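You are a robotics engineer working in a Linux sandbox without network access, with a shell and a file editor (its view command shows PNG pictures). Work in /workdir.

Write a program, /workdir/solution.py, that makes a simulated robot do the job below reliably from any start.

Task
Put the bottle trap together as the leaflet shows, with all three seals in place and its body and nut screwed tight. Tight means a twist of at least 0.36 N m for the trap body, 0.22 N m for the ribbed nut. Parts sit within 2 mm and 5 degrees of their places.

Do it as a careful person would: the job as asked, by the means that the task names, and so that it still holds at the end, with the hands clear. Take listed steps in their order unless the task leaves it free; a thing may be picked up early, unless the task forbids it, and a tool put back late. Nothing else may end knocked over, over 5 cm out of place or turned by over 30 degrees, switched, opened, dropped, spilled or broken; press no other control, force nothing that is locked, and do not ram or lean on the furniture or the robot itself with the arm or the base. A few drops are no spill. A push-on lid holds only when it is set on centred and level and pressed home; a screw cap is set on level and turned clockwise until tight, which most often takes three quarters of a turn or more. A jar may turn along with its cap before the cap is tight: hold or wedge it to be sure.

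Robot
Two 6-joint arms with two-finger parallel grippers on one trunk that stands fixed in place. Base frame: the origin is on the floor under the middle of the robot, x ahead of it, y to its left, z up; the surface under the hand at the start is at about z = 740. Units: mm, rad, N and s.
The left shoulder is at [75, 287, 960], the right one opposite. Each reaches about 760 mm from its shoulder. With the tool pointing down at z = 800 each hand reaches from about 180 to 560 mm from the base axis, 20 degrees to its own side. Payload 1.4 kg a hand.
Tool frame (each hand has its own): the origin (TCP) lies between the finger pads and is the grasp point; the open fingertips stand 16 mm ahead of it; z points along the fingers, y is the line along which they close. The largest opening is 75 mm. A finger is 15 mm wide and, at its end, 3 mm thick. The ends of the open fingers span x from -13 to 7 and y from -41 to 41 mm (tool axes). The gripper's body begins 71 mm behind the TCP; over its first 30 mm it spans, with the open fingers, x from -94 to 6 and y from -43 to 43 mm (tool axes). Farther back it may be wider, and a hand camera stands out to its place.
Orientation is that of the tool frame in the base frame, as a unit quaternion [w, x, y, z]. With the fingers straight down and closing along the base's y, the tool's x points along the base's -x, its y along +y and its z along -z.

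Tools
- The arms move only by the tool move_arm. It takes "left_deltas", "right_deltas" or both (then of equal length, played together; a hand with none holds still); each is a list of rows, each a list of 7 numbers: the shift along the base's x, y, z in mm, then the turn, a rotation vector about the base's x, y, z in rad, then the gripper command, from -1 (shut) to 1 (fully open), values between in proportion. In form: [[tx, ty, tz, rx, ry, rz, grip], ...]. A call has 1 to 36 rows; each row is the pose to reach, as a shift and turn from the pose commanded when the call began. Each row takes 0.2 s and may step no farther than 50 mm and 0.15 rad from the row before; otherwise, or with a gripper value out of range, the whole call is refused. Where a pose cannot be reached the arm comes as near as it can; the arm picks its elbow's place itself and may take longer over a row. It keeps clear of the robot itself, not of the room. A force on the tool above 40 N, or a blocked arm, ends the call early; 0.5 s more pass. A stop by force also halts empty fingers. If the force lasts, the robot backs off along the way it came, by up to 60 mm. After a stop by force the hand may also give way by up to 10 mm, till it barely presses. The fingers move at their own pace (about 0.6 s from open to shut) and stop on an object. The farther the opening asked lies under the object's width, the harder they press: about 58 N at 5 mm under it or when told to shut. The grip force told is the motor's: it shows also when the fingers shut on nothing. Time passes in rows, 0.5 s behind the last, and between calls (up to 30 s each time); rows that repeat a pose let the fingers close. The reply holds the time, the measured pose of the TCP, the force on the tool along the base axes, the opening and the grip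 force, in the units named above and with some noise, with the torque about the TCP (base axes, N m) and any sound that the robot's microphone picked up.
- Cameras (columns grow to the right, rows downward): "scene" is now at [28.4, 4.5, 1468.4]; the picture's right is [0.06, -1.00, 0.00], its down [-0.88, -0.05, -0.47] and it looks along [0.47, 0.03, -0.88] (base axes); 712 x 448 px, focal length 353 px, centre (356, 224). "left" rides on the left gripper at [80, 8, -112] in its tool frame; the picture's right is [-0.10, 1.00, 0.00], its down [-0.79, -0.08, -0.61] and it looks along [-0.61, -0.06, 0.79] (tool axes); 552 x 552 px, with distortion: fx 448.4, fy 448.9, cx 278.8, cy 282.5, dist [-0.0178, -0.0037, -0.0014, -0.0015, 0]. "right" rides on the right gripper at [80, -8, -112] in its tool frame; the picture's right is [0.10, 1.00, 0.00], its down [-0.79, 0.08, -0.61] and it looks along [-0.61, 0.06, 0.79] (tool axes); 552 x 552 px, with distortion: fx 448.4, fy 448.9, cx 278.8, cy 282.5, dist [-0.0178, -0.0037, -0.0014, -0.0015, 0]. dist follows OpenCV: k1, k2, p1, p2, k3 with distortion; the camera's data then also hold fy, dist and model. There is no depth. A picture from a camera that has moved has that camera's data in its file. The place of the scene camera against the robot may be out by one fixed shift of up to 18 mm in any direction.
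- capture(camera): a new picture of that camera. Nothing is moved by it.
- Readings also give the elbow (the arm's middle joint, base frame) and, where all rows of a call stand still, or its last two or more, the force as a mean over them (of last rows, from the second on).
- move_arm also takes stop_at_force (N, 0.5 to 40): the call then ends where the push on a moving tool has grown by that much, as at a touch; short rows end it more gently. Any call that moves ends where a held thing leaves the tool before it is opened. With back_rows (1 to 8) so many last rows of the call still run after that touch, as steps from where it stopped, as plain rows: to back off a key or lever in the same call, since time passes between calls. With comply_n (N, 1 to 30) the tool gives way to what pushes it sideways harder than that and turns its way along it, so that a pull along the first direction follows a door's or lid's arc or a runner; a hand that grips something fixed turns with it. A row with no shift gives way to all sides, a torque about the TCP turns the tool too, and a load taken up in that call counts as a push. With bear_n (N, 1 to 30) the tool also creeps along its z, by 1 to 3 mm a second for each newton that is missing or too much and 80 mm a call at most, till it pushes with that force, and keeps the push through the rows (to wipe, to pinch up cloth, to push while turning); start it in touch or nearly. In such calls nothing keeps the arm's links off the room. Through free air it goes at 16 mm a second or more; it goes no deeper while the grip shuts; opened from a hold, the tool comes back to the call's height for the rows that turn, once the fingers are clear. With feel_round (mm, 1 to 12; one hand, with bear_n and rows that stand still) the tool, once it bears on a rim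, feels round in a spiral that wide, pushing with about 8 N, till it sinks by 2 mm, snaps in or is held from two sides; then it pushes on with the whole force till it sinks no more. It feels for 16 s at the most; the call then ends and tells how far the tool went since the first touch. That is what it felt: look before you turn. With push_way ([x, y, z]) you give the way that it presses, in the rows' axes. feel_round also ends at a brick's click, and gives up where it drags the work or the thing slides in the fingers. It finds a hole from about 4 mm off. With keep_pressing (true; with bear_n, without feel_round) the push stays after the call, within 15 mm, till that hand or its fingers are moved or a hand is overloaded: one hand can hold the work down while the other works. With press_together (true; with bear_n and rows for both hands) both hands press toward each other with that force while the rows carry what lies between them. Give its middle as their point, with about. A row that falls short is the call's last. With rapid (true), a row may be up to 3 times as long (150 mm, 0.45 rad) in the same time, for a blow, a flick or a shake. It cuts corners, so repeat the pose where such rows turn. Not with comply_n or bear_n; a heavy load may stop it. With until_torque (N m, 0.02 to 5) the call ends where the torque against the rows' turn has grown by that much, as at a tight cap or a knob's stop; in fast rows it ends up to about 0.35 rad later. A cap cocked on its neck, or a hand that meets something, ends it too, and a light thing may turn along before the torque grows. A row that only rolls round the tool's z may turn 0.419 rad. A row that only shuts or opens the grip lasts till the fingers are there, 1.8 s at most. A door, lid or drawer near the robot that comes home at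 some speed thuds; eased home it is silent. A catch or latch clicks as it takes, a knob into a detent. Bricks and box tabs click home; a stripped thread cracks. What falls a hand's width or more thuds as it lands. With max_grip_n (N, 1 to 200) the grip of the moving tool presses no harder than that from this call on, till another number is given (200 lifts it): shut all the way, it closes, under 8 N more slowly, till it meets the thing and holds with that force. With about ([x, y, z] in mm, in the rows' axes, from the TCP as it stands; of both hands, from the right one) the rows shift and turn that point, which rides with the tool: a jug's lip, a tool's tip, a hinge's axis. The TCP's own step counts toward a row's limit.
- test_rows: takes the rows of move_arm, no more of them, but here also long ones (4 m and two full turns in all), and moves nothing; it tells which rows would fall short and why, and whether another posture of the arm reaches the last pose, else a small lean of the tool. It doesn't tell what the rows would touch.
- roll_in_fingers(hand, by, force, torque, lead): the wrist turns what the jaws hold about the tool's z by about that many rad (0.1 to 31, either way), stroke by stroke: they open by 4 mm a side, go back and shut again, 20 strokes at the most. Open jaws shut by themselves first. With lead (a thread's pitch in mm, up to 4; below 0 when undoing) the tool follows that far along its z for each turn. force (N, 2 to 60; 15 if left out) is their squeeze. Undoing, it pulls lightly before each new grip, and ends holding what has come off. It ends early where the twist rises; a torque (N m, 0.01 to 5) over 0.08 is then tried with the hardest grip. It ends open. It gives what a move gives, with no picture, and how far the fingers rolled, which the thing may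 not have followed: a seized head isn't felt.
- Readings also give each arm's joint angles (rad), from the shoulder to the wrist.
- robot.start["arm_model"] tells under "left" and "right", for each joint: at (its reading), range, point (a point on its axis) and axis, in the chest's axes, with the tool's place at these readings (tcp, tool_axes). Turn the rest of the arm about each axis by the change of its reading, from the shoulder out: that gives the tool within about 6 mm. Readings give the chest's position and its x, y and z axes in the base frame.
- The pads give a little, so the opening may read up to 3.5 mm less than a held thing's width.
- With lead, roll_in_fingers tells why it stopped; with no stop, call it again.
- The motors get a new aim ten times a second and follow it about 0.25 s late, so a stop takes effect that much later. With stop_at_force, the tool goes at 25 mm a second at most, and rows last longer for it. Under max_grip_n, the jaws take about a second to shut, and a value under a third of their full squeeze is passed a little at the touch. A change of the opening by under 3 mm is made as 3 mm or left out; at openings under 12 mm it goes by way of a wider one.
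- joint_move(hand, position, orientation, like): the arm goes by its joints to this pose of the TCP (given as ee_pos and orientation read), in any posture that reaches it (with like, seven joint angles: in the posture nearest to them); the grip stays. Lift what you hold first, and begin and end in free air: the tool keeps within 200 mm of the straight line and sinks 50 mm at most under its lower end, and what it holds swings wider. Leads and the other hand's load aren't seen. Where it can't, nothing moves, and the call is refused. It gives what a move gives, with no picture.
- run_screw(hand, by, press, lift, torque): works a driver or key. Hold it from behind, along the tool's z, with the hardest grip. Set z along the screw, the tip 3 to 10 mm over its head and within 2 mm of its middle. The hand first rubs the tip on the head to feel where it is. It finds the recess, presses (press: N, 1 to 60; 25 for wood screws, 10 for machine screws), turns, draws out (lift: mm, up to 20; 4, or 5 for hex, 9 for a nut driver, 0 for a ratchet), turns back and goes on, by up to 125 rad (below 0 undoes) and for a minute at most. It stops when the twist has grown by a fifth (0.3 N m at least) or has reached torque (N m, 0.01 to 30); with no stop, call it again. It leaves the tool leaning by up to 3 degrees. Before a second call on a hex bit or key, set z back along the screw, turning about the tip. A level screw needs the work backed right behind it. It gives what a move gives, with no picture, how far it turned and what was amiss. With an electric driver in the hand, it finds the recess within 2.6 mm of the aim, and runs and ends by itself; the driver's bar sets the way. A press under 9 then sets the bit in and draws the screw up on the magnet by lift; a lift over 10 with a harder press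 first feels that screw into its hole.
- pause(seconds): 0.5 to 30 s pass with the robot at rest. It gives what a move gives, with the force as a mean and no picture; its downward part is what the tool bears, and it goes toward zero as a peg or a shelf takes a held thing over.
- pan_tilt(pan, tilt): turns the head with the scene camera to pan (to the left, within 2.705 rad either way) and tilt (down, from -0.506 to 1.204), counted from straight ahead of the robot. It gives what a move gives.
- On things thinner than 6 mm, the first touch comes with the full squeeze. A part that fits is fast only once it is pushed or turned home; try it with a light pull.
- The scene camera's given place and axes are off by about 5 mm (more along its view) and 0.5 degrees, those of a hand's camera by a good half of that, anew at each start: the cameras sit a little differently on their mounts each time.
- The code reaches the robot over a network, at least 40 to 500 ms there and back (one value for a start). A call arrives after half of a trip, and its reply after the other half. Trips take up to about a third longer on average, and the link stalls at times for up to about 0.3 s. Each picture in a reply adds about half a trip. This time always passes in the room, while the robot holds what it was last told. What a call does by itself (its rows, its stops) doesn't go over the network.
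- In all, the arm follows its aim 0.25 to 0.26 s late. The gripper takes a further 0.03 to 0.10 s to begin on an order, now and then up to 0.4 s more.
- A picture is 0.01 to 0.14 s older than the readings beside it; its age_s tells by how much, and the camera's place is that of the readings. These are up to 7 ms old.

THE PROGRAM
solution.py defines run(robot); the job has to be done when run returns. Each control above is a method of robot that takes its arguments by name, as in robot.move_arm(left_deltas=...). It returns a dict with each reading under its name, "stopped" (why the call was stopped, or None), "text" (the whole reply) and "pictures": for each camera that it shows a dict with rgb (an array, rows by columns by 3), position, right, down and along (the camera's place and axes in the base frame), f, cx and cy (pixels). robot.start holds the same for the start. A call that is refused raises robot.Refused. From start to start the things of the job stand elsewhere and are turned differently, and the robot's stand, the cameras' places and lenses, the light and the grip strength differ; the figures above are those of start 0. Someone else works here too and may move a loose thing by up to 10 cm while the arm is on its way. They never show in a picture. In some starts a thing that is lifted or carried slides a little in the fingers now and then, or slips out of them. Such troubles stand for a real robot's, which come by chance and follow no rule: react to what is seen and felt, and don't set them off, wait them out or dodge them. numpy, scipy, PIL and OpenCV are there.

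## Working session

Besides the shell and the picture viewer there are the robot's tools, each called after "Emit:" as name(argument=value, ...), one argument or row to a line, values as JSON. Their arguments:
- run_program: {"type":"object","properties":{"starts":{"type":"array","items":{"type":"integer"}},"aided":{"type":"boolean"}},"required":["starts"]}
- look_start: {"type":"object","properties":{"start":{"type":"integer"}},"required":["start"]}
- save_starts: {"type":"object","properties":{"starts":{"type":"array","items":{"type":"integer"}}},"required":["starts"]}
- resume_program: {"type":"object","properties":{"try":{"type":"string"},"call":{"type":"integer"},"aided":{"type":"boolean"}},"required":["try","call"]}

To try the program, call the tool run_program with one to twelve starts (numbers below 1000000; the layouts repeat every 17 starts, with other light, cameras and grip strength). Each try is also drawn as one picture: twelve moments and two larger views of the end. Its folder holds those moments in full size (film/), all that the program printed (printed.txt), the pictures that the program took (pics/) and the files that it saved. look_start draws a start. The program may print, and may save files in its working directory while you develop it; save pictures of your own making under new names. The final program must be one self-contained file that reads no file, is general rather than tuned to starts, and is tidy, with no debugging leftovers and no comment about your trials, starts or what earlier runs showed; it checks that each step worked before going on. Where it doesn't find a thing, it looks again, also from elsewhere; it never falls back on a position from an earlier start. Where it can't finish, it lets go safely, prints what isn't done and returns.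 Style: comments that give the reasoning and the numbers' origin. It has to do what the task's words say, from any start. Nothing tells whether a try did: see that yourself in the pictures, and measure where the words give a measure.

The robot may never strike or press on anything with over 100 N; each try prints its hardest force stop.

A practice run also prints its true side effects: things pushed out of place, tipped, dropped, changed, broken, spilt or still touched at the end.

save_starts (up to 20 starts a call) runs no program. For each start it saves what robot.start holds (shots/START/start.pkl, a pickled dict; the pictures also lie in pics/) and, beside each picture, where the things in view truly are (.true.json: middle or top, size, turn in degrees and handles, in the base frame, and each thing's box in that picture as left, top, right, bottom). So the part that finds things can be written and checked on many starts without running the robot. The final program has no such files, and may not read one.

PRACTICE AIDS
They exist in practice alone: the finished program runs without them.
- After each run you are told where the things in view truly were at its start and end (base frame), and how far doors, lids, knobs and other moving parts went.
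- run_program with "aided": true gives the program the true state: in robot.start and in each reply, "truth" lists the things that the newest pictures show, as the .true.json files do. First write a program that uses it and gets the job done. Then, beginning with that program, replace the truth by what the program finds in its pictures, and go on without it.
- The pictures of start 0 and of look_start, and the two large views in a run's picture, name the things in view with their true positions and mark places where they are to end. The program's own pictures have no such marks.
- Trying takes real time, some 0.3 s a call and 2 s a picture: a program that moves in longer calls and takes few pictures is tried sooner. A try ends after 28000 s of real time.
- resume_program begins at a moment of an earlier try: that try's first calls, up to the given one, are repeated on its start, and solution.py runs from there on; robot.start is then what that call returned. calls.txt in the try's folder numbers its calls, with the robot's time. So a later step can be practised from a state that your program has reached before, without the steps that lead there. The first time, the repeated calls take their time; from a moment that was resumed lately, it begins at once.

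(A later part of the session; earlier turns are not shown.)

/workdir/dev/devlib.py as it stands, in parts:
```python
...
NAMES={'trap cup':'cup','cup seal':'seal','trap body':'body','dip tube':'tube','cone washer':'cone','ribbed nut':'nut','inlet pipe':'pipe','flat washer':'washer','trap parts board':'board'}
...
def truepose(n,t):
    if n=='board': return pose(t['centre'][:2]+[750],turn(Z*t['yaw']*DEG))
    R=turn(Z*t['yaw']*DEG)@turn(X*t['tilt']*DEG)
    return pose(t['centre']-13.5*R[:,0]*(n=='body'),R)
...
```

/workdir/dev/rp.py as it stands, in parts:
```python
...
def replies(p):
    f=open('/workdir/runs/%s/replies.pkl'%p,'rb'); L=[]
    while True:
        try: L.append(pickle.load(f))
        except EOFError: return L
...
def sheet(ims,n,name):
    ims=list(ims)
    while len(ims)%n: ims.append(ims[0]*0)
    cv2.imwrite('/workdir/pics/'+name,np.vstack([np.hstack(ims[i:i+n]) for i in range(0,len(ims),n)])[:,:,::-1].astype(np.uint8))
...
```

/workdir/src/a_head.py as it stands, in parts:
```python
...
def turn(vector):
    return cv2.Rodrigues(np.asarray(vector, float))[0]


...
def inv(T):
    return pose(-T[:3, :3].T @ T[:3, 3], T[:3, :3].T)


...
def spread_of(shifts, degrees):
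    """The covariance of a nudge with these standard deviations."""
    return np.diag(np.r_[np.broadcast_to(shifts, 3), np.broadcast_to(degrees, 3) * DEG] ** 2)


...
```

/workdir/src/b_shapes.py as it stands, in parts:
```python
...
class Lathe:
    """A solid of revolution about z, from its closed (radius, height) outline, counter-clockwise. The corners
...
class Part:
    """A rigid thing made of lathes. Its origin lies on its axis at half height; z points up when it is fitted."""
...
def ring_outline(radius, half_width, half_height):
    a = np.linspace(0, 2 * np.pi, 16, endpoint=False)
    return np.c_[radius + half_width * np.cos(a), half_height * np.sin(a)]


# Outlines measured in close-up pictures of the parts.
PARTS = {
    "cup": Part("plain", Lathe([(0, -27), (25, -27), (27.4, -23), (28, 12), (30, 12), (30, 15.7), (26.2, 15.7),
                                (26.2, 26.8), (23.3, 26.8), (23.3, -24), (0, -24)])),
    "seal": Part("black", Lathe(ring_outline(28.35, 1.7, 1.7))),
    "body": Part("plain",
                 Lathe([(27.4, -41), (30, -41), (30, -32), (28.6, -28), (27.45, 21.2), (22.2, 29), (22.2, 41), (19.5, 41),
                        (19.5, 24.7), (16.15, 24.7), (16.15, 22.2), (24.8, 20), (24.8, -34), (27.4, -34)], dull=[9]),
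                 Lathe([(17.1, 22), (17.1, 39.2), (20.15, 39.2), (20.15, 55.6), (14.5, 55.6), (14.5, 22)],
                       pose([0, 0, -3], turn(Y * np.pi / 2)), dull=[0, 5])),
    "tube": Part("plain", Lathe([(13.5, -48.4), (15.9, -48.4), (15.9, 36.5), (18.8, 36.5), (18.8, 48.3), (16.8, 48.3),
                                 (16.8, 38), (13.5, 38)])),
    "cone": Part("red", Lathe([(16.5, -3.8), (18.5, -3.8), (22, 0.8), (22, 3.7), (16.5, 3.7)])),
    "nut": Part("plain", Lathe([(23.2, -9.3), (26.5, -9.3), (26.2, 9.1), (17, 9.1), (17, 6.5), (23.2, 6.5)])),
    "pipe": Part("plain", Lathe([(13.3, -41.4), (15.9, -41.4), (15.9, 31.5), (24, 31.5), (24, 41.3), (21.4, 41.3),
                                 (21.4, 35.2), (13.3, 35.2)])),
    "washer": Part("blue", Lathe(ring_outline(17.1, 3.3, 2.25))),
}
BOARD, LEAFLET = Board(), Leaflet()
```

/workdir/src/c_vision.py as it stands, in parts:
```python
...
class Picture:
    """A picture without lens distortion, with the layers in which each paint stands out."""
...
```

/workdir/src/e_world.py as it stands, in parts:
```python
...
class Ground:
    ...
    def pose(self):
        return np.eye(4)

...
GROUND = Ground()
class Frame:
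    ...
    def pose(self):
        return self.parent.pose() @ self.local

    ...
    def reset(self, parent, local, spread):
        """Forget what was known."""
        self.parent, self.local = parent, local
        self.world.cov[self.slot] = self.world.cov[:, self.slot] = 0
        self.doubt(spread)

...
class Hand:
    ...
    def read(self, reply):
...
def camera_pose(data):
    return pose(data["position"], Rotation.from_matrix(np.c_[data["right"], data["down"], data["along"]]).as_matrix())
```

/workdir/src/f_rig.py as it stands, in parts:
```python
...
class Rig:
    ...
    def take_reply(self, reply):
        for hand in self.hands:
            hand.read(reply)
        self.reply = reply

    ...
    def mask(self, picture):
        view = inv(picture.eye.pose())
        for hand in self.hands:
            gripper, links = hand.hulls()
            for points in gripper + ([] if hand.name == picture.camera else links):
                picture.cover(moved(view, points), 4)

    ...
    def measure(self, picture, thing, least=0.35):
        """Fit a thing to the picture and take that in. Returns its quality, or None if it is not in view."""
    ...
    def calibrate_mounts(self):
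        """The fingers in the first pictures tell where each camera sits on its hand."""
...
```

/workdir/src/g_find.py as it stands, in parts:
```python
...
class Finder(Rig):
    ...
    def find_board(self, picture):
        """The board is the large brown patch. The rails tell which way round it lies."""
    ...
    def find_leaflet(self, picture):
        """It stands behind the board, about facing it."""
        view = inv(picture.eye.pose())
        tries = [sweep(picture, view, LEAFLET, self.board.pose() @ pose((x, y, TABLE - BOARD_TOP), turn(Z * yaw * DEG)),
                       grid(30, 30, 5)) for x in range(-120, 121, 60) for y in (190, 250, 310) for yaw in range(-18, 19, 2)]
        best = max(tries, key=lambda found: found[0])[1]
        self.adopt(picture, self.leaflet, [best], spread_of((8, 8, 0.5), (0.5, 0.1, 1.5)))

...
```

```bash
cd /workdir; for f in x2 x4 x5 x10 x11 x8 x12 x9 x13; do echo "#### $f"; cat dev/$f.py; done; cat dev/rp.py dev/rd.py dev/ov.py dev/fake.py
```

```text
#### x2
def best_transfer(rig,part,target,lift=25,tilts=Grasp.TILTS,hands=None):
    best=(-9,)
    for hand in hands or rig.hands:
        for tilt in tilts:
            a=rig.ease_of_grasps(hand,part,part.pose(),tilt,25)
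            if a.max()<=0: continue
            b=rig.ease_of_grasps(hand,part,target,tilt,lift)
            s=min(a.max(),b.max())-.25*abs(tilt)
            if s>best[0]:
                G=GRASPS[part.name].poses(tilt)
                k=np.argmax(a+.1*hand.kin.leeway(hand.solve(part.pose()@G)))
                best=(s,hand,G[k],tilt)
    say(rig,'plan',part.name,best[0],best[1].name,best[3]/DEG)
    return best[1],best[2]
def place_roll(rig,hand,part,target,lift,but=()):
    Ts=np.array([target@pose(rotation=R)@inv(part.local) for R in yaws(36)])
    e=np.min([rig.ease(hand,s,GRASPS[part.name].opening,but=[part,*but]) for s in (raised(Ts,3),raised(Ts,lift),Ts@pose(-35*Z))],axis=0)
    k=np.argmax(e+.1*hand.kin.leeway(hand.solve(Ts)))
    say(rig,'place ease',e[k])
    return Ts[k]
def aimed(hand,part,target):
    P=part.pose()
    return pose(target[:3,3],swing(P[:3,2],target[:3,2])@P[:3,:3])@inv(part.local)
def find_site(rig,part):
    pts=moved(rig.board.pose(),grid(230,90,10))
    room=rig.distance(pts+30*Z,but=[part,rig.board])
    others=np.min([np.linalg.norm((pts-p.pose()[:3,3])[:,:2],axis=1)-p.shape.reach for p in rig.parts.values() if p is not part and p.known],axis=0)
    fit=BOARD.fittings_distance(moved(inv(rig.board.pose()),pts))
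    sc=np.minimum(others,90)+np.minimum(fit,50)*2-.3*np.maximum(np.hypot(pts[:,0]-75,np.abs(pts[:,1])-287)-280,0)-.3*np.maximum(330-pts[:,0],0)
    return pts[np.argmax(sc)]
def watch(rig,hand,target):
    other=rig.other(hand)
    cam=hand.eye.pose()[:3,3]-target
    side=unit(np.cross(Z,cam)); side*=np.sign(side[1]*other.side)
    q=rig.viewpoint(other,target,255,side+.6*Z,lambda q:rig.apart(other,q)-15)
    rig.travel(other,q)
    return other
def run(robot):
    rig=fresh(Handler,robot,200)
    try:
        rig.begin()
        pics=list(rig.tour())
        priors(rig)
        cup,seal=rig.parts['cup'],rig.parts['seal']
        site=find_site(rig,cup); say(rig,'site',site,moved(inv(rig.board.pose()),site)); tru(rig,'cup')
        target=pose(site+27*Z)
        hand,G=best_transfer(rig,cup,target)
        rig.pick(hand,cup,G); tru(rig,'cup')
        T=place_roll(rig,hand,cup,target,25)
        rig.travel(hand,hand.solve(raised(T,25)),[T])
        say(rig,'look',rig.look(hand.name,cup)[cup])
        for h in (5,0):
            rig.glide(hand,raised(aimed(hand,cup,target),h-1),free=h>0)
        rig.release(hand,cup,GROUND,75)
        say(rig,'look',rig.look(hand.name,cup)[cup],cup.pose()[:3,3],cup.pose()[:3,2]*57); tru(rig,'cup')
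        checkpoint(rig)
        target=cup.pose()@pose(31*Z)
        hand,G=best_transfer(rig,seal,target)
        rig.pick(hand,seal,G); tru(rig,'seal')
        T=place_roll(rig,hand,seal,target,25)
        rig.travel(hand,hand.solve(raised(T,20)),[T])
        o=watch(rig,hand,target[:3,3])
        for h in (6,0):
            for c in (hand,o):
                r=rig.look(c.name,cup,seal); say(rig,'look',c.name,r[cup],r[seal],gap(cup.pose(),seal.pose())[:3])
            T=aimed(hand,seal,cup.pose()@pose((31+h)*Z))
            rig.settle(hand,T,.5 if h<1 else 1,6)
        checkpoint(rig)
        for c in (hand,o):
            r=rig.look(c.name,cup,seal); say(rig,'look',c.name,r[cup],r[seal],gap(cup.pose(),seal.pose())[:3])
        tru(rig,'cup','seal')
        rig.release(hand,seal,cup,14)
        seal.doubt(spread_of((1,1,8),(6,6,0)))
        for c in (hand,o):
            r=rig.look(c.name,cup,seal); say(rig,'look',c.name,r[cup],r[seal],gap(cup.pose(),seal.pose())[:3])
        tru(rig,'cup','seal')
        checkpoint(rig)
    except Exception:
        print(traceback.format_exc()[-900:])
#### x4
def run(robot):
    rig=restore(Handler,robot,'014_start13',64,200)
    try:
        P=rig.parts; cup,seal,body=P['cup'],P['seal'],P['body']; L,R=rig.hands
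        cup.doubt(spread_of((4,4,0),0)); seal.reset(cup,pose(17.4*Z),spread_of(.4,.5))
        both(rig,L,cup,seal)
        target=cup.pose()@pose(68*Z)
        hand,G=best_transfer(rig,body,target)
        rig.pick(hand,body,G,40); tru(rig,'body')
        T=place_roll(rig,hand,body,target,25)
        rig.travel(hand,hand.solve(raised(T,20)),[T])
        o=watch(rig,hand,cup.pose()[:3,3]+45*Z)
        for h in (10,4):
            both(rig,hand,cup,body)
            rig.settle(hand,aimed(hand,body,cup.pose()@pose((68+h)*Z)),.6 if h<5 else 1.5)
        both(rig,hand,cup,body); tru(rig,'cup','body')
        checkpoint(rig)
        for h in (-3,-9,-15,-21):
            rig.glide(hand,aimed(hand,body,cup.pose()@pose((68+h)*Z)),speed=30,free=False); feel(rig,hand,h)
            say(rig,(inv(cup.pose())@body.pose())[:3,3])
            if hand.force[2]>4: break
        body.doubt(spread_of(1,1.5)); cup.doubt(spread_of((1,1,0),0))
        both(rig,hand,cup,body); tru(rig,'cup','body')
        rig.release(hand,body,cup,65); cup.doubt(spread_of((1,1,0),0))
        both(rig,hand,cup,body); tru(rig,'cup','body')
        checkpoint(rig)
    except Exception:
        print(traceback.format_exc()[-900:])
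#### x5
def run(robot):
    rig=restore(Handler,robot,'016_start13',99,200)
    try:
        P=rig.parts; cup,seal,body=P['cup'],P['seal'],P['body']; L,R=rig.hands; hand=L
        body.doubt(spread_of(2,3))
        both(rig,L,cup,body)
        G,span=stroke_start(rig,hand,body)
        rig.park(R)
        grasp=GRASPS['body']; T=body.pose()@G
        hand.grip=grasp.opening/37.5-1
        rig.travel(hand,hand.solve(T@pose(-35*Z)),[T])
        rig.look(hand.name,cup,body)
        rig.settle(hand,body.pose()@G,.8)
        rig.fingers(hand,0,max_grip_n=200); feel(rig,hand,'gripped')
        checkpoint(rig)
        axis=cup.pose(); T0=hand.pose()
        body.hang(hand,spread_of(.5,1))
        rig.lean(hand,T0,-Z*8); feel(rig,hand,'lean 8')
        rig.look(hand.name,cup,body); tru(rig,'cup','body')
        a=0
        while a<span-.3:
            a+=.5
            Ts=np.array([axis@pose(rotation=turn(-Z*b))@inv(axis)@T0 for b in np.linspace(a-.5,a,6)[1:]])
            q=hand.solve(Ts); aim=q+hand.trim+hand.kin.jacobian(q).swapaxes(1,2)@np.r_[-Z*8/1000,0,0,0]/hand.STIFFNESS
            st=rig.drive({hand:np.vstack([aim,aim[-1:],aim[-1:]])}); feel(rig,hand,'a %.0f %s'%(a/DEG,st))
            cup.doubt(spread_of((1,1,0),0)); body.doubt(spread_of(.5,2))
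            rig.look(hand.name,cup,body); tru(rig,'cup','body'); say(rig,'off axis',(inv(axis)@body.pose())[:3,3])
            if st: break
        checkpoint(rig)
    except Exception:
        print(traceback.format_exc()[-900:])
#### x10
def run(robot):
    rig=restore(Handler,robot,'021_start13',299,480)
    try:
        P=rig.parts; cup,seal,body,tube,cone,nut=[P[k] for k in 'cup seal body tube cone nut'.split()]; A,B=rig.hands
        tube.reset(body,pose(-11.5*Z),spread_of(.2,.2)); cone.reset(body,pose(41.2*Z),spread_of(.3,.5))
        hand=fetch(rig,nut,body,45+9.3+2)
        hover(rig,hand,nut,body,(63,57))
        tru(rig,'body','nut'); checkpoint(rig)
        for h in (52,47,42):
            rig.glide(hand,aimed(hand,nut,body.pose()@pose(h*Z)),speed=30,free=False); feel(rig,hand,h); say(rig,rel(body,nut))
        both(rig,hand,body,nut); tru(rig,'body','nut')
        rig.release(hand,nut,body,67); body.doubt(spread_of((1,1,0),0))
        both(rig,hand,body,nut); tru(rig,'body','cone','nut'); checkpoint(rig)
        G,span=stroke_start(rig,A,nut)
        rig.park(B); T=nut.pose()@G
        rig.travel(A,A.solve(T@pose(-35*Z)),[T]); rig.look(A.name,body,nut)
        rig.settle(A,nut.pose()@G,.8)
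        rig.fingers(A,0,max_grip_n=200); feel(rig,A,'gripped'); checkpoint(rig)
        axis=body.pose(); T0=A.pose(); nut.hang(A,spread_of(.5,1))
        rig.lean(A,T0,-Z*6); feel(rig,A,'lean')
        a=0
        while a<span-.6:
            q=roll_rows(A,axis,T0,a+np.arange(1,9)*.1); a+=.8
            aim=q+A.trim+A.kin.jacobian(q).swapaxes(1,2)@np.r_[-Z*6/1000,0,0,0]/A.STIFFNESS
            st=rig.drive({A:np.vstack([aim,aim[-1:]])}); feel(rig,A,'a %.0f %s'%(a/DEG,st))
            body.doubt(spread_of((1,1,0),(0,0,20))); nut.doubt(spread_of(.5,2))
            rig.look(A.name,body,nut); tru(rig,'body','nut'); say(rig,'off axis',rel(body,nut))
            if st: break
        checkpoint(rig)
        rig.relax(A); rig.glide(A,raised(A.pose(),8)); rig.look(A.name,body,nut); tru(rig,'body','nut'); checkpoint(rig)
    except Exception:
        print(traceback.format_exc()[-900:])
#### x11
def run(robot):
    rig=restore(Handler,robot,'022_start13',351,480)
    try:
        P=rig.parts; cup,seal,body,tube,cone,nut=[P[k] for k in 'cup seal body tube cone nut'.split()]; A,B=rig.hands
        D=inv(nut.pose())@body.pose(); body.reset(nut,pose(-44*Z,swing(D[:3,2],Z)@D[:3,:3]),spread_of((.3,.3,1),(.5,.5,3)))
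        rig.glide(A,raised(A.pose(),10)); rig.look(A.name,nut,body)
        to_station(rig,A,cup,nut)
        body.hang(B,spread_of(1,1.5)); nut.doubt(spread_of(1,1.5)); both(rig,B,body,nut); checkpoint(rig)
        for stroke in range(4):
            axis=nut.pose(); T0=A.pose()
            q=roll_rows(A,axis,T0,np.arange(1,72)*.06); n=np.argmax(A.kin.leeway(q[5:])<.05)+5
            q0=A.q; st=rig.drive({A:q[:n]+A.trim},until_torque=.2)
            say(rig,'stroke',n*.06/DEG,(q0-A.q)[5]/DEG,st,torque(rig,axis),rel(body,nut)); nut.doubt(spread_of(1,1.5)); both(rig,B,body,nut); tru(rig,'nut','body')
            if st: break
            rig.relax(A); rig.fingers(A,68); nut.hang(body,spread_of(1,1.5)); rig.look(A.name,nut,body)
            P0=nut.pose(); T=A.pose(); T=pose(P0[:3,3]+P0[:3,2]*(-4+7+9),swing(T[:3,2],-P0[:3,2])@T[:3,:3])
            q=roll_rows(A,P0,T,-np.arange(0,4.2,.05)); n=np.argmax(A.kin.leeway(q[10:])<.08)+10
            rig.follow({A:np.vstack([A.q,q[:n]])})
            rig.fingers(A,0,max_grip_n=200); nut.hang(A,spread_of(1,1.5)); rig.look(A.name,nut,body)
        checkpoint(rig)
        axis=nut.pose(); T0=A.pose()
        for k in range(1,14):
            q=roll_rows(A,axis,T0,[k*.04]*3)
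            st=rig.drive({A:q+A.trim}); t=torque(rig,axis)
            say(rig,'a %.1f'%(k*.04/DEG),st,'tq',t,'lag %.1f'%((A.aim-A.q)[5]/DEG),'FA',A.force,'FB',B.force)
            if 35<t[0]<55: checkpoint(rig)
            if st: break
        both(rig,B,body,nut); tru(rig,'nut','body','cup')
    except Exception:
        print(traceback.format_exc()[-900:])
#### x8
def run(robot):
    rig=restore(Handler,robot,'019_start13',215,330)
    try:
        P=rig.parts; cup,seal,body,tube=P['cup'],P['seal'],P['body'],P['tube']; A,B=rig.hands
        rig.relax(A); rig.relax(B); feel(rig,A); feel(rig,B)
        rig.fingers(B,75)
        cup.reset(body,pose(-59.5*Z),spread_of((.2,.2,.5),.3)); body.doubt(spread_of(1,1.5))
        rig.glide(B,B.pose()@pose(-70*Z))
        both(rig,B,cup,body)
        rig.park(B)
        target=pose((365,315,777+59.5))
        T=place_roll(rig,A,body,target,25,but=[cup,seal])
        rig.travel(A,A.solve(raised(T,25)),[T])
        rig.look(A.name,body)
        for h in (5,0): rig.glide(A,raised(aimed(A,body,target),h-1.5),free=h>0); feel(rig,A)
        rig.release(A,body,GROUND,65)
        rig.look(A.name,body,cup); tru(rig,'cup','body'); say(rig,body.pose()[:3,3],body.pose()[:3,2]*57)
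        checkpoint(rig)
        hand=fetch(rig,tube,body,41+48.4+3)
        hover(rig,hand,tube,body,(95,84,77))
        tru(rig,'body','tube'); checkpoint(rig)
        for h in (70,62,50,30,10,0):
            rig.glide(hand,aimed(hand,tube,body.pose()@pose(h*Z)),speed=30,free=False); feel(rig,hand,h); say(rig,rel(body,tube))
            if rel(body,tube)[2]>h+6: break
        body.doubt(spread_of((1,1,0),0)); tube.doubt(spread_of(1,1.5))
        both(rig,hand,body,tube); tru(rig,'body','tube'); checkpoint(rig)
    except Exception:
        print(traceback.format_exc()[-900:])
#### x12
def run(robot):
    rig=restore(Handler,robot,'023_start13',401,520)
    try:
        P=rig.parts; cup,seal,body,tube,cone,nut,pipe=[P[k] for k in 'cup seal body tube cone nut pipe'.split()]; A,B=rig.hands
        rig.relax(A); rig.relax(B)
        rig.fingers(B,75)
        body.hang(A,spread_of(1.5,1.5)); nut.reset(body,pose(38.4*Z),spread_of((.2,.2,.5),.3))
        rig.glide(B,B.pose()@pose(-70*Z))
        both(rig,B,body,nut)
        rig.park(B)
        target=pose((365,315,777+59.5))
        Ts=np.array([target@pose(rotation=R)@inv(body.local) for R in yaws(36)]); T=Ts[np.argmax(A.kin.leeway(A.solve(Ts))+np.minimum(0,rig.ease(A,raised(Ts,25),67)))]
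        rig.travel(A,A.solve(raised(T,25)),[T])
        rig.look(A.name,body)
        for h in (5,0): rig.glide(A,raised(aimed(A,body,target),h-1.5),free=h>0); feel(rig,A)
        rig.release(A,body,GROUND,70)
        rig.look(A.name,body,nut); tru(rig,'nut','body'); say(rig,body.pose()[:3,3],body.pose()[:3,2]*57)
        checkpoint(rig)
        hand=fetch(rig,pipe,body,47.7+41.4+3)
        hover(rig,hand,pipe,body,(100,93))
        tru(rig,'body','pipe'); checkpoint(rig)
        for h in (86,80,74,68):
            rig.glide(hand,aimed(hand,pipe,body.pose()@pose(h*Z)),speed=30,free=False); feel(rig,hand,h); say(rig,rel(body,pipe))
            if rel(body,pipe)[2]>h+3: break
        both(rig,hand,body,pipe); tru(rig,'body','pipe'); checkpoint(rig)
        for f in (4,8,12,16,20,25):
            rig.lean(hand,aimed(hand,pipe,body.pose()@pose(rel(body,pipe)[2]*Z)),-Z*f); feel(rig,hand,'f %d'%f); say(rig,rel(body,pipe))
            body.doubt(spread_of((.5,.5,0),.3)); pipe.doubt(spread_of(.5,1)); rig.look(B.name,body,pipe); tru(rig,'body','pipe'); checkpoint(rig)
    except Exception:
        print(traceback.format_exc()[-900:])
#### x9
def run(robot):
    rig=restore(Handler,robot,'020_start13',262,380)
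    try:
        P=rig.parts; cup,seal,body,tube,cone=P['cup'],P['seal'],P['body'],P['tube'],P['cone']; A,B=rig.hands
        rig.release(A,tube,body,56); tube.doubt(spread_of((0,0,8),0)); body.doubt(spread_of((1,1,0),0))
        both(rig,A,body,tube); tru(rig,'body','tube'); checkpoint(rig)
        hand=fetch(rig,cone,body,41+3.8+2)
        hover(rig,hand,cone,body,(54,47))
        tru(rig,'body','cone'); checkpoint(rig)
        for h in (44,41):
            rig.glide(hand,aimed(hand,cone,body.pose()@pose(h*Z)),speed=30,free=False); feel(rig,hand,h); say(rig,rel(body,cone))
        both(rig,hand,body,cone); tru(rig,'body','cone'); checkpoint(rig)
        rig.release(hand,cone,body,12); body.doubt(spread_of((1,1,0),0))
        both(rig,hand,body,cone); tru(rig,'body','cone','tube'); checkpoint(rig)
    except Exception:
        print(traceback.format_exc()[-900:])
#### x13
def run(robot):
    rig=restore(Handler,robot,'024_start13',445,520)
    try:
        P=rig.parts; body,nut,pipe,washer=[P[k] for k in 'body nut pipe washer'.split()]; A,B=rig.hands
        rig.release(A,pipe,body,66); body.doubt(spread_of((1,1,0),.3))
        both(rig,A,body,pipe); tru(rig,'body','pipe'); checkpoint(rig)
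        hand=fetch(rig,washer,pipe,41.3+2.3+2)
        hover(rig,hand,washer,pipe,(53,46))
        tru(rig,'pipe','washer'); checkpoint(rig)
        for h in (42.5,):
            rig.glide(hand,aimed(hand,washer,pipe.pose()@pose(h*Z)),speed=30,free=False); feel(rig,hand,h); say(rig,rel(pipe,washer))
        both(rig,hand,pipe,washer); tru(rig,'pipe','washer'); checkpoint(rig)
        rig.release(hand,washer,pipe,12); body.doubt(spread_of((1,1,0),0)); washer.doubt(spread_of((1,1,4),(5,5,0)))
        both(rig,hand,pipe,washer); tru(rig,'body','pipe','washer'); checkpoint(rig)
    except Exception:
        print(traceback.format_exc()[-900:])
# offline: replay the replies of a run
import glob,pickle,sys,time
for _f in sorted(glob.glob('/workdir/src/*.py'))+['/workdir/dev/devlib.py']: exec(compile(open(_f).read(),_f,'exec'))
def LOG(*a): print(*[round(float(x),2) if isinstance(x,(float,np.floating)) else x for x in a])
def replies(p):
    f=open('/workdir/runs/%s/replies.pkl'%p,'rb'); L=[]
    while True:
        try: L.append(pickle.load(f))
        except EOFError: return L
class Replay:
    class Refused(Exception): pass
    def __init__(s,run): s.L=replies(run); s.start=s.L[0][2]; s.k=0
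    def __getattr__(s,name):
        def call(**kw):
            s.k+=1
            assert s.L[s.k][0]==name,(s.k,name,s.L[s.k][0])
            return s.L[s.k][2]
        return call
def sheet(ims,n,name):
    ims=list(ims)
    while len(ims)%n: ims.append(ims[0]*0)
    cv2.imwrite('/workdir/pics/'+name,np.vstack([np.hstack(ims[i:i+n]) for i in range(0,len(ims),n)])[:,:,::-1].astype(np.uint8))
Rig.look=_look
exec(open('/workdir/dev/rp.py').read())
run,h,a,b=sys.argv[1],sys.argv[2],int(sys.argv[3]),int(sys.argv[4])
L=replies(run); off=int(sys.argv[5]) if len(sys.argv)>5 else 0
for k,(n,kw,r) in enumerate(L):
    k+=off
    if a<=k<=b and h+'_ee_pos' in r:
        d=kw.get(h+'_deltas')
        print(k,n[:5],'%.1f'%r['time_s'],len(d) if d else '',np.array(d[-1][:3]) if d else '',r[h+'_ee_pos'],'F',r[h+'_ft_force'],'M',r[h+'_moment'],r[h+'_grip_width'],r[h+'_finger_force'],r['stopped'] or '')
import sys,cv2,numpy as np
# ov.py run n1 n2 ... [crop] : sheet of overlays
run=sys.argv[1]; ims=[]
for a in sys.argv[2:]:
    n,*c=a.split(':'); im=cv2.imread(f'/workdir/runs/{run}/o{int(n):03d}.jpg')
    if c:
        x,y,w=map(int,c[0].split(',')); im=im[y:y+w,x:x+w]
    im=cv2.resize(im,(500,500),interpolation=cv2.INTER_AREA); cv2.putText(im,n,(5,20),0,.7,(0,255,255),2); ims.append(im)
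while len(ims)%3 and len(ims)>3: ims.append(ims[0]*0)
cv2.imwrite('/workdir/pics/a.png',np.vstack([np.hstack(ims[i:i+3]) for i in range(0,len(ims),3)]))
# a kinematic stand-in for the robot: no pictures beyond the start's
import pickle
class Fake:
    class Refused(Exception): pass
    def __init__(s,k):
        s.start=pickle.load(open(f'/workdir/shots/{k}/start.pkl','rb')); s.last=dict(s.start)
        s.kin={h:Kinematics(s.start['arm_model'][h],np.array([0,0,960.])) for h in('left','right')}
        s.cmd={h:s.kin[h].forward(np.array(s.start[h+'_joint angles'])[JOINTS])[0] for h in s.kin}; s.t=0
    def move_arm(s,**kw):
        s.last=dict(s.last,stopped=None,text='')
        for h in s.kin:
            if h+'_deltas' in kw:
                rows=np.array(kw[h+'_deltas']); assert len(rows)<=36
                d=np.diff(np.vstack([np.zeros(7),rows]),axis=0)
                assert np.linalg.norm(d[:,:3],axis=1).max()<=50
                Rs=[np.eye(3)]+[turn(r[3:6]) for r in rows]
                assert max(np.linalg.norm(turn_of(b@a.T)) for a,b in zip(Rs,Rs[1:]))<.15
                T=s.cmd[h]; s.cmd[h]=pose(T[:3,3]+rows[-1,:3],Rs[-1]@T[:3,:3])
                q=np.zeros(7); q[JOINTS]=s.kin[h].inverse(s.cmd[h]); s.last[h+'_joint angles']=q.tolist(); n=len(rows)
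                s.last[h+'_grip_width']=37.5*(rows[-1,6]+1)
        s.t+=n*.2+.9; s.last['time_s']=s.t
        return s.last
    def pan_tilt(s,**kw): return s.last
    def capture(s,camera): return {'pictures':{camera:s.start['pictures'][camera]}}
```

View /workdir/start0/pics/000_scene.png

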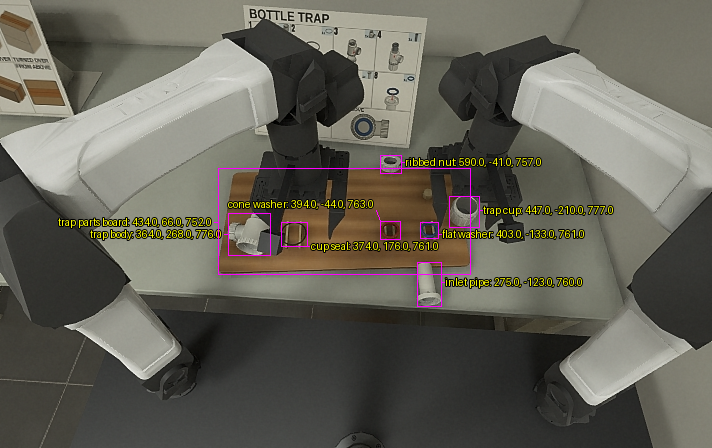

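```bash
cd /workdir; python - <<'E'
s=open('src/b_shapes.py').read()
i=s.index('PARTS = {'); j=s.index('BOARD, LEAFLET')
new='''PARTS = {
    "cup": Part("plain", Lathe([(0, -27), (25.9, -27), (27.7, -23.5), (28.4, 10.9), (30, 10.9), (30, 15.4),
                                (26.65, 15.4), (26.65, 26.5), (23.65, 26.5), (23.65, -24), (0, -24)])),
    "seal": Part("black", Lathe(ring_outline(28.35, 1.7, 1.7))),
    "body": Part("plain",
                 Lathe([(27.4, -41), (30, -41), (30, -32), (28.6, -28), (27.45, 21.2), (22.2, 29), (22.2, 41),
                        (19.5, 41), (19.5, 24.7), (16.15, 24.7), (16.15, 22.2), (24.8, 20), (24.8, -34), (27.4, -34)],
                       dull=[9]),
                 Lathe([(17.1, 22), (17.1, 39.2), (20.15, 39.2), (20.15, 55.6), (14.5, 55.6), (14.5, 22)],
                       pose([0, 0, -3], turn(Y * np.pi / 2)), dull=[0, 5])),
    "tube": Part("plain", Lathe([(13.15, -48.45), (15.85, -48.45), (15.85, 37.4), (18.7, 37.4), (18.7, 48.45),
                                 (16.9, 48.45), (16.9, 39.8), (13.15, 39.8)])),
    "cone": Part("red", Lathe([(16.5, -3.8), (18.5, -3.8), (22, 0.8), (22, 3.7), (16.5, 3.7)])),
    "nut": Part("plain", Lathe([(23.8, -9.1), (26.3, -9.1), (26.2, 9.3), (16.9, 9.3), (16.9, 7.2), (23.8, 7.2)])),
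    "pipe": Part("plain", Lathe([(13.3, -41.35), (15.9, -41.35), (15.9, 31.3), (24, 31.3), (24, 41.35), (21.7, 41.35),
                                 (21.7, 35.35), (13.3, 35.35)])),
    "washer": Part("blue", Lathe(ring_outline(17.1, 3.3, 2.25))),
}
'''
open('src/b_shapes.py','w').write(s[:i]+new+s[j:])
E
ls runs/008_start0 runs/014_start12 | head -60; cat dev/x1.py; cat dev/t20.py dev/t21.py dev/t22.py dev/t23.py; ls shots; cat runs/008_start0/calls.txt | head -40
```

```text
runs/008_start0:
calls.txt
film
film.png
pics
printed.txt
replies.pkl
solution.py

runs/014_start12:
calls.txt
cp030.pkl
cp049.pkl
cp055.pkl
film
film.png
log.txt
o017.jpg
o019.jpg
o023.jpg
o025.jpg
o030.jpg
o032.jpg
o034.jpg
o038.jpg
o041.jpg
o042.jpg
o045.jpg
o046.jpg
o050.jpg
o051.jpg
o054.jpg
o055.jpg
pics
printed.txt
replies.pkl
solution.py
start.pkl
def run(robot):
    rig=Finder(Recorder(robot,60))
    rig.begin()
    say(rig,'board',rig.board.pose()[:3,3],rig.robot.truth['board'],'leaf',gap(rig.board.pose(),rig.leaflet.pose())/SS)
    for p in rig.tour():
        h=rig.hands[p.camera=='right']
        say(rig,p.camera,h.pose()[:3,3],h.pose()[:3,2]*10,h.errors[:6]/DEG,h.leads/DEG*10)
exec(open('/workdir/dev/rp.py').read())
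L=replies('016_start13'); ims=[]
for n,(x,y,w) in {71:(140,150,240),75:(140,170,240),87:(140,175,240),98:(120,140,240)}.items():
    r=L[n-64][2]; p=list(r['pictures'].values())[0]['rgb'].astype(np.float32)
    c=p[y:y+w,x:x+w]; c=np.clip(c*230/np.percentile(c,99),0,255)
    ims.append(cv2.resize(c,(720,720),interpolation=cv2.INTER_CUBIC).clip(0,255))
sheet(ims,2,'a.png')
import os
exec(open('/workdir/dev/rp.py').read())
Rig.look=_looked
os.makedirs('/tmp/rp',exist_ok=True); os.chdir('/tmp/rp'); os.system('rm -f /tmp/rp/*')
exec(open('/workdir/dev/xlib.py').read()); exec(open('/workdir/dev/x4.py').read())
run(Replay('016_start13'))
os.system('cp looks.pkl /workdir/runs/016_start13/')
exec(open('/workdir/dev/shape.py').read())
def make(rn,ri,zl,rl,zs1,zs2,rb,rr,zr,rin,ro,ro2,o1,o2,rb2,zo,zb,zin):
    return Part("plain",Lathe([(27.4,zb),(rr,zb),(rr,zr),(rb2,zr+4),(rb,zs2),(rn,zs1),(rn,41.2),(ri,41.2),(ri,zl),(rl,zl),(rl,zl-2.5),(rin,20),(rin,zin),(27.4,zin)],dull=(9,)),
        Lathe([(ro,22),(ro,o1),(ro2,o1),(ro2,o2),(14.5,o2),(14.5,22)],pose([0,0,-2.5],turn(Y*np.pi/2)),dull=(0,5)))
x0=dict(rn=22.4,ri=19.7,zl=25.6,rl=16.6,zs1=27.5,zs2=21.8,rb=27.6,rr=29.7,zr=-32,rin=25,ro=17,ro2=20.3,o1=39.6,o2=56,rb2=28,zo=0,zb=-41,zin=-30)
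pics=[P for P in looks('016_start13') if P.n in(69,71,75,78,79,82,87,88,93,94,98,99)]
part,Ts=refine('body',make,x0,{'zb':.2,'rn':.1},pics,rounds=(6,5,5,4,4,4,3,3,3))
k=[1,2,3,4,6,7,9,10,11]
show('body',part,[pics[i] for i in k],[Ts[i] for i in k])
exec(open('/workdir/dev/rp.py').read())
class St: 
    start=pickle.load(open('/workdir/shots/13/start.pkl','rb'))
rig=Handler(St); A,B=rig.hands
print(A.kin.range/DEG)
res=[]
rolls=np.array([pose(rotation=R) for R in yaws(24)])
t0=time.time()
for x in (300,340,380,420):
 for y in (-80,-40,0,40,80):
  for z in (880,920,960):
   for lean in (20,35,50,65,80):
    for az in (60,90,120,150):
        ax=turn(Z*az*DEG)@turn(Y*lean*DEG); C=pose((x,y,z),ax)
        TA=C@rolls@pose(116*Z,DOWN); qa=A.solve(TA); la=A.kin.leeway(qa)
        if (la>.2).sum()<12: continue
        for tilt in (90,105,120,135,150,180):
            TB=C@rolls@pose(-8*Z,turn(Y*tilt*DEG)@DOWN)@pose(-9*Z)
            if (inv(C)@TB[0])[2,0]<0 : TB=C@rolls@pose(-8*Z,turn(-Y*tilt*DEG)@DOWN)@pose(-9*Z)
            qb=B.solve(TB); lb=np.minimum(B.kin.leeway(qb),B.kin.leeway(B.solve(TB@pose(-50*Z))))
            k=lb.argmax()
            if lb[k]>.15: res.append((min(lb[k],np.sort(la)[-12]),x,y,z,lean,az,tilt,qa[la>.1],qb[k]))
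print(len(res),time.time()-t0)
res.sort(key=lambda r:-r[0]); out=[]
for r in res[:1500]:
    ca,ra=A.balls(r[7],65); cb,rb=B.balls(r[8],75)
    g=(np.linalg.norm(ca[:,:,None]-cb,axis=-1)-rb-ra[:,None]).min()
    low=min((ca[...,2]-ra).min(),(cb[:,2]-rb).min()); cl=min(rig.clearance(A,r[7]).min(),rig.clearance(B,r[8]))
    out.append((r[0],*r[1:7],len(r[7]),g,low,cl,r[8]/DEG))
for tilt in (90,105,120,135,150,180):
    print('tilt',tilt)
    for o in [o for o in out if o[6]==tilt and o[8]>25 and o[9]>860 and o[10]>30][:6]: LOG(*o)
0
1
10
11
12
13
14
15
16
2
3
4
5
6
7
8
9
1 2.8 s move_arm
2 3.9 s pan_tilt
3 4.0 s capture
4 6.8 s move_arm
5 6.9 s capture
6 9.9 s move_arm
7 9.9 s capture
8 12.8 s move_arm
9 17.0 s move_arm
10 17.1 s capture
11 19.2 s move_arm
12 19.2 s capture
13 22.0 s move_arm
14 22.1 s capture
15 24.2 s move_arm
16 24.3 s capture
```

```bash
cd /workdir; cat > dev/sv.py <<'E'
# offline survey replay
exec(open('/workdir/dev/rp.py').read())
def load(run,cls=None,upto=16):
    L=replies(run)
    class R:
        start=L[0][2]; Refused=Exception
    rig=(cls or Finder)(R); rig.calibrate_mounts(); pics=[]; truth={}
    for name,kw,r in L[:upto+1]:
        for t in r.get('truth',[]):
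            if t['name'] in NAMES and NAMES[t['name']] not in truth: truth[NAMES[t['name']]]=t
        if name in('move_arm','pan_tilt'): rig.take_reply(r)
        if name=='capture':
            c=kw['camera']; data=r['pictures'][c]; P=Picture(data); P.camera,P.eye=c,rig.eyes[c]
            if c=='scene':
                rig.eyes[c].reset(GROUND,camera_pose(data),spread_of(10,.5)); rig.mask(P); rig.find_board(P); rig.find_leaflet(P)
                P.view=inv(P.eye.pose())@rig.board.pose(); scene=P
            else:
                rig.mask(P)
                if rig.measure(P,rig.board,.3): P.view=inv(P.eye.pose())@rig.board.pose(); pics.append(P)
    B=inv(truepose('board',truth['board']))
    return rig,scene,pics,{n:B@truepose(n,t) for n,t in truth.items()}
E
cat > dev/t30.py <<'E'
exec(open('/workdir/dev/sv.py').read())
ims=[]
for k in map(int,sys.argv[1:]):
    rig,scene,pics,T=load('008_start%d'%k)
    for P in pics:
        im=np.clip(P.rgb*(170/np.percentile(P.rgb,90)),0,255).astype(np.uint8).copy()
        ims.append(im)
    print(k,len(pics),{n:(t[:3,3],t[:3,2]) for n,t in T.items()})
sheet(ims,3,'a.png')
E
python dev/t30.py 0
```

```text
0 6 {'cup': (array([276.1, -11.1,  27. ]), array([0., 0., 1.])), 'seal': (array([-114.8,  -50.2,   11. ]), array([0., 0., 1.])), 'tube': (array([-97.9,  96.9,  48. ]), array([0., 0., 1.])), 'cone': (array([106.1, -49.4,  13. ]), array([0., 0., 1.])), 'pipe': (array([ 174.4, -174.9,   10. ]), array([ 0.1, -1. ,  0.1])), 'washer': (array([195.5, -48.2,  11. ]), array([0., 0., 1.])), 'body': (array([-194.1,  -54.7,   26. ]), array([ 0.2,  1. , -0.1])), 'nut': (array([120.2, 146.1,   7. ]), array([-0.3, -0. ,  1. ])), 'board': (array([0., 0., 0.]), array([0., 0., 1.]))}
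```

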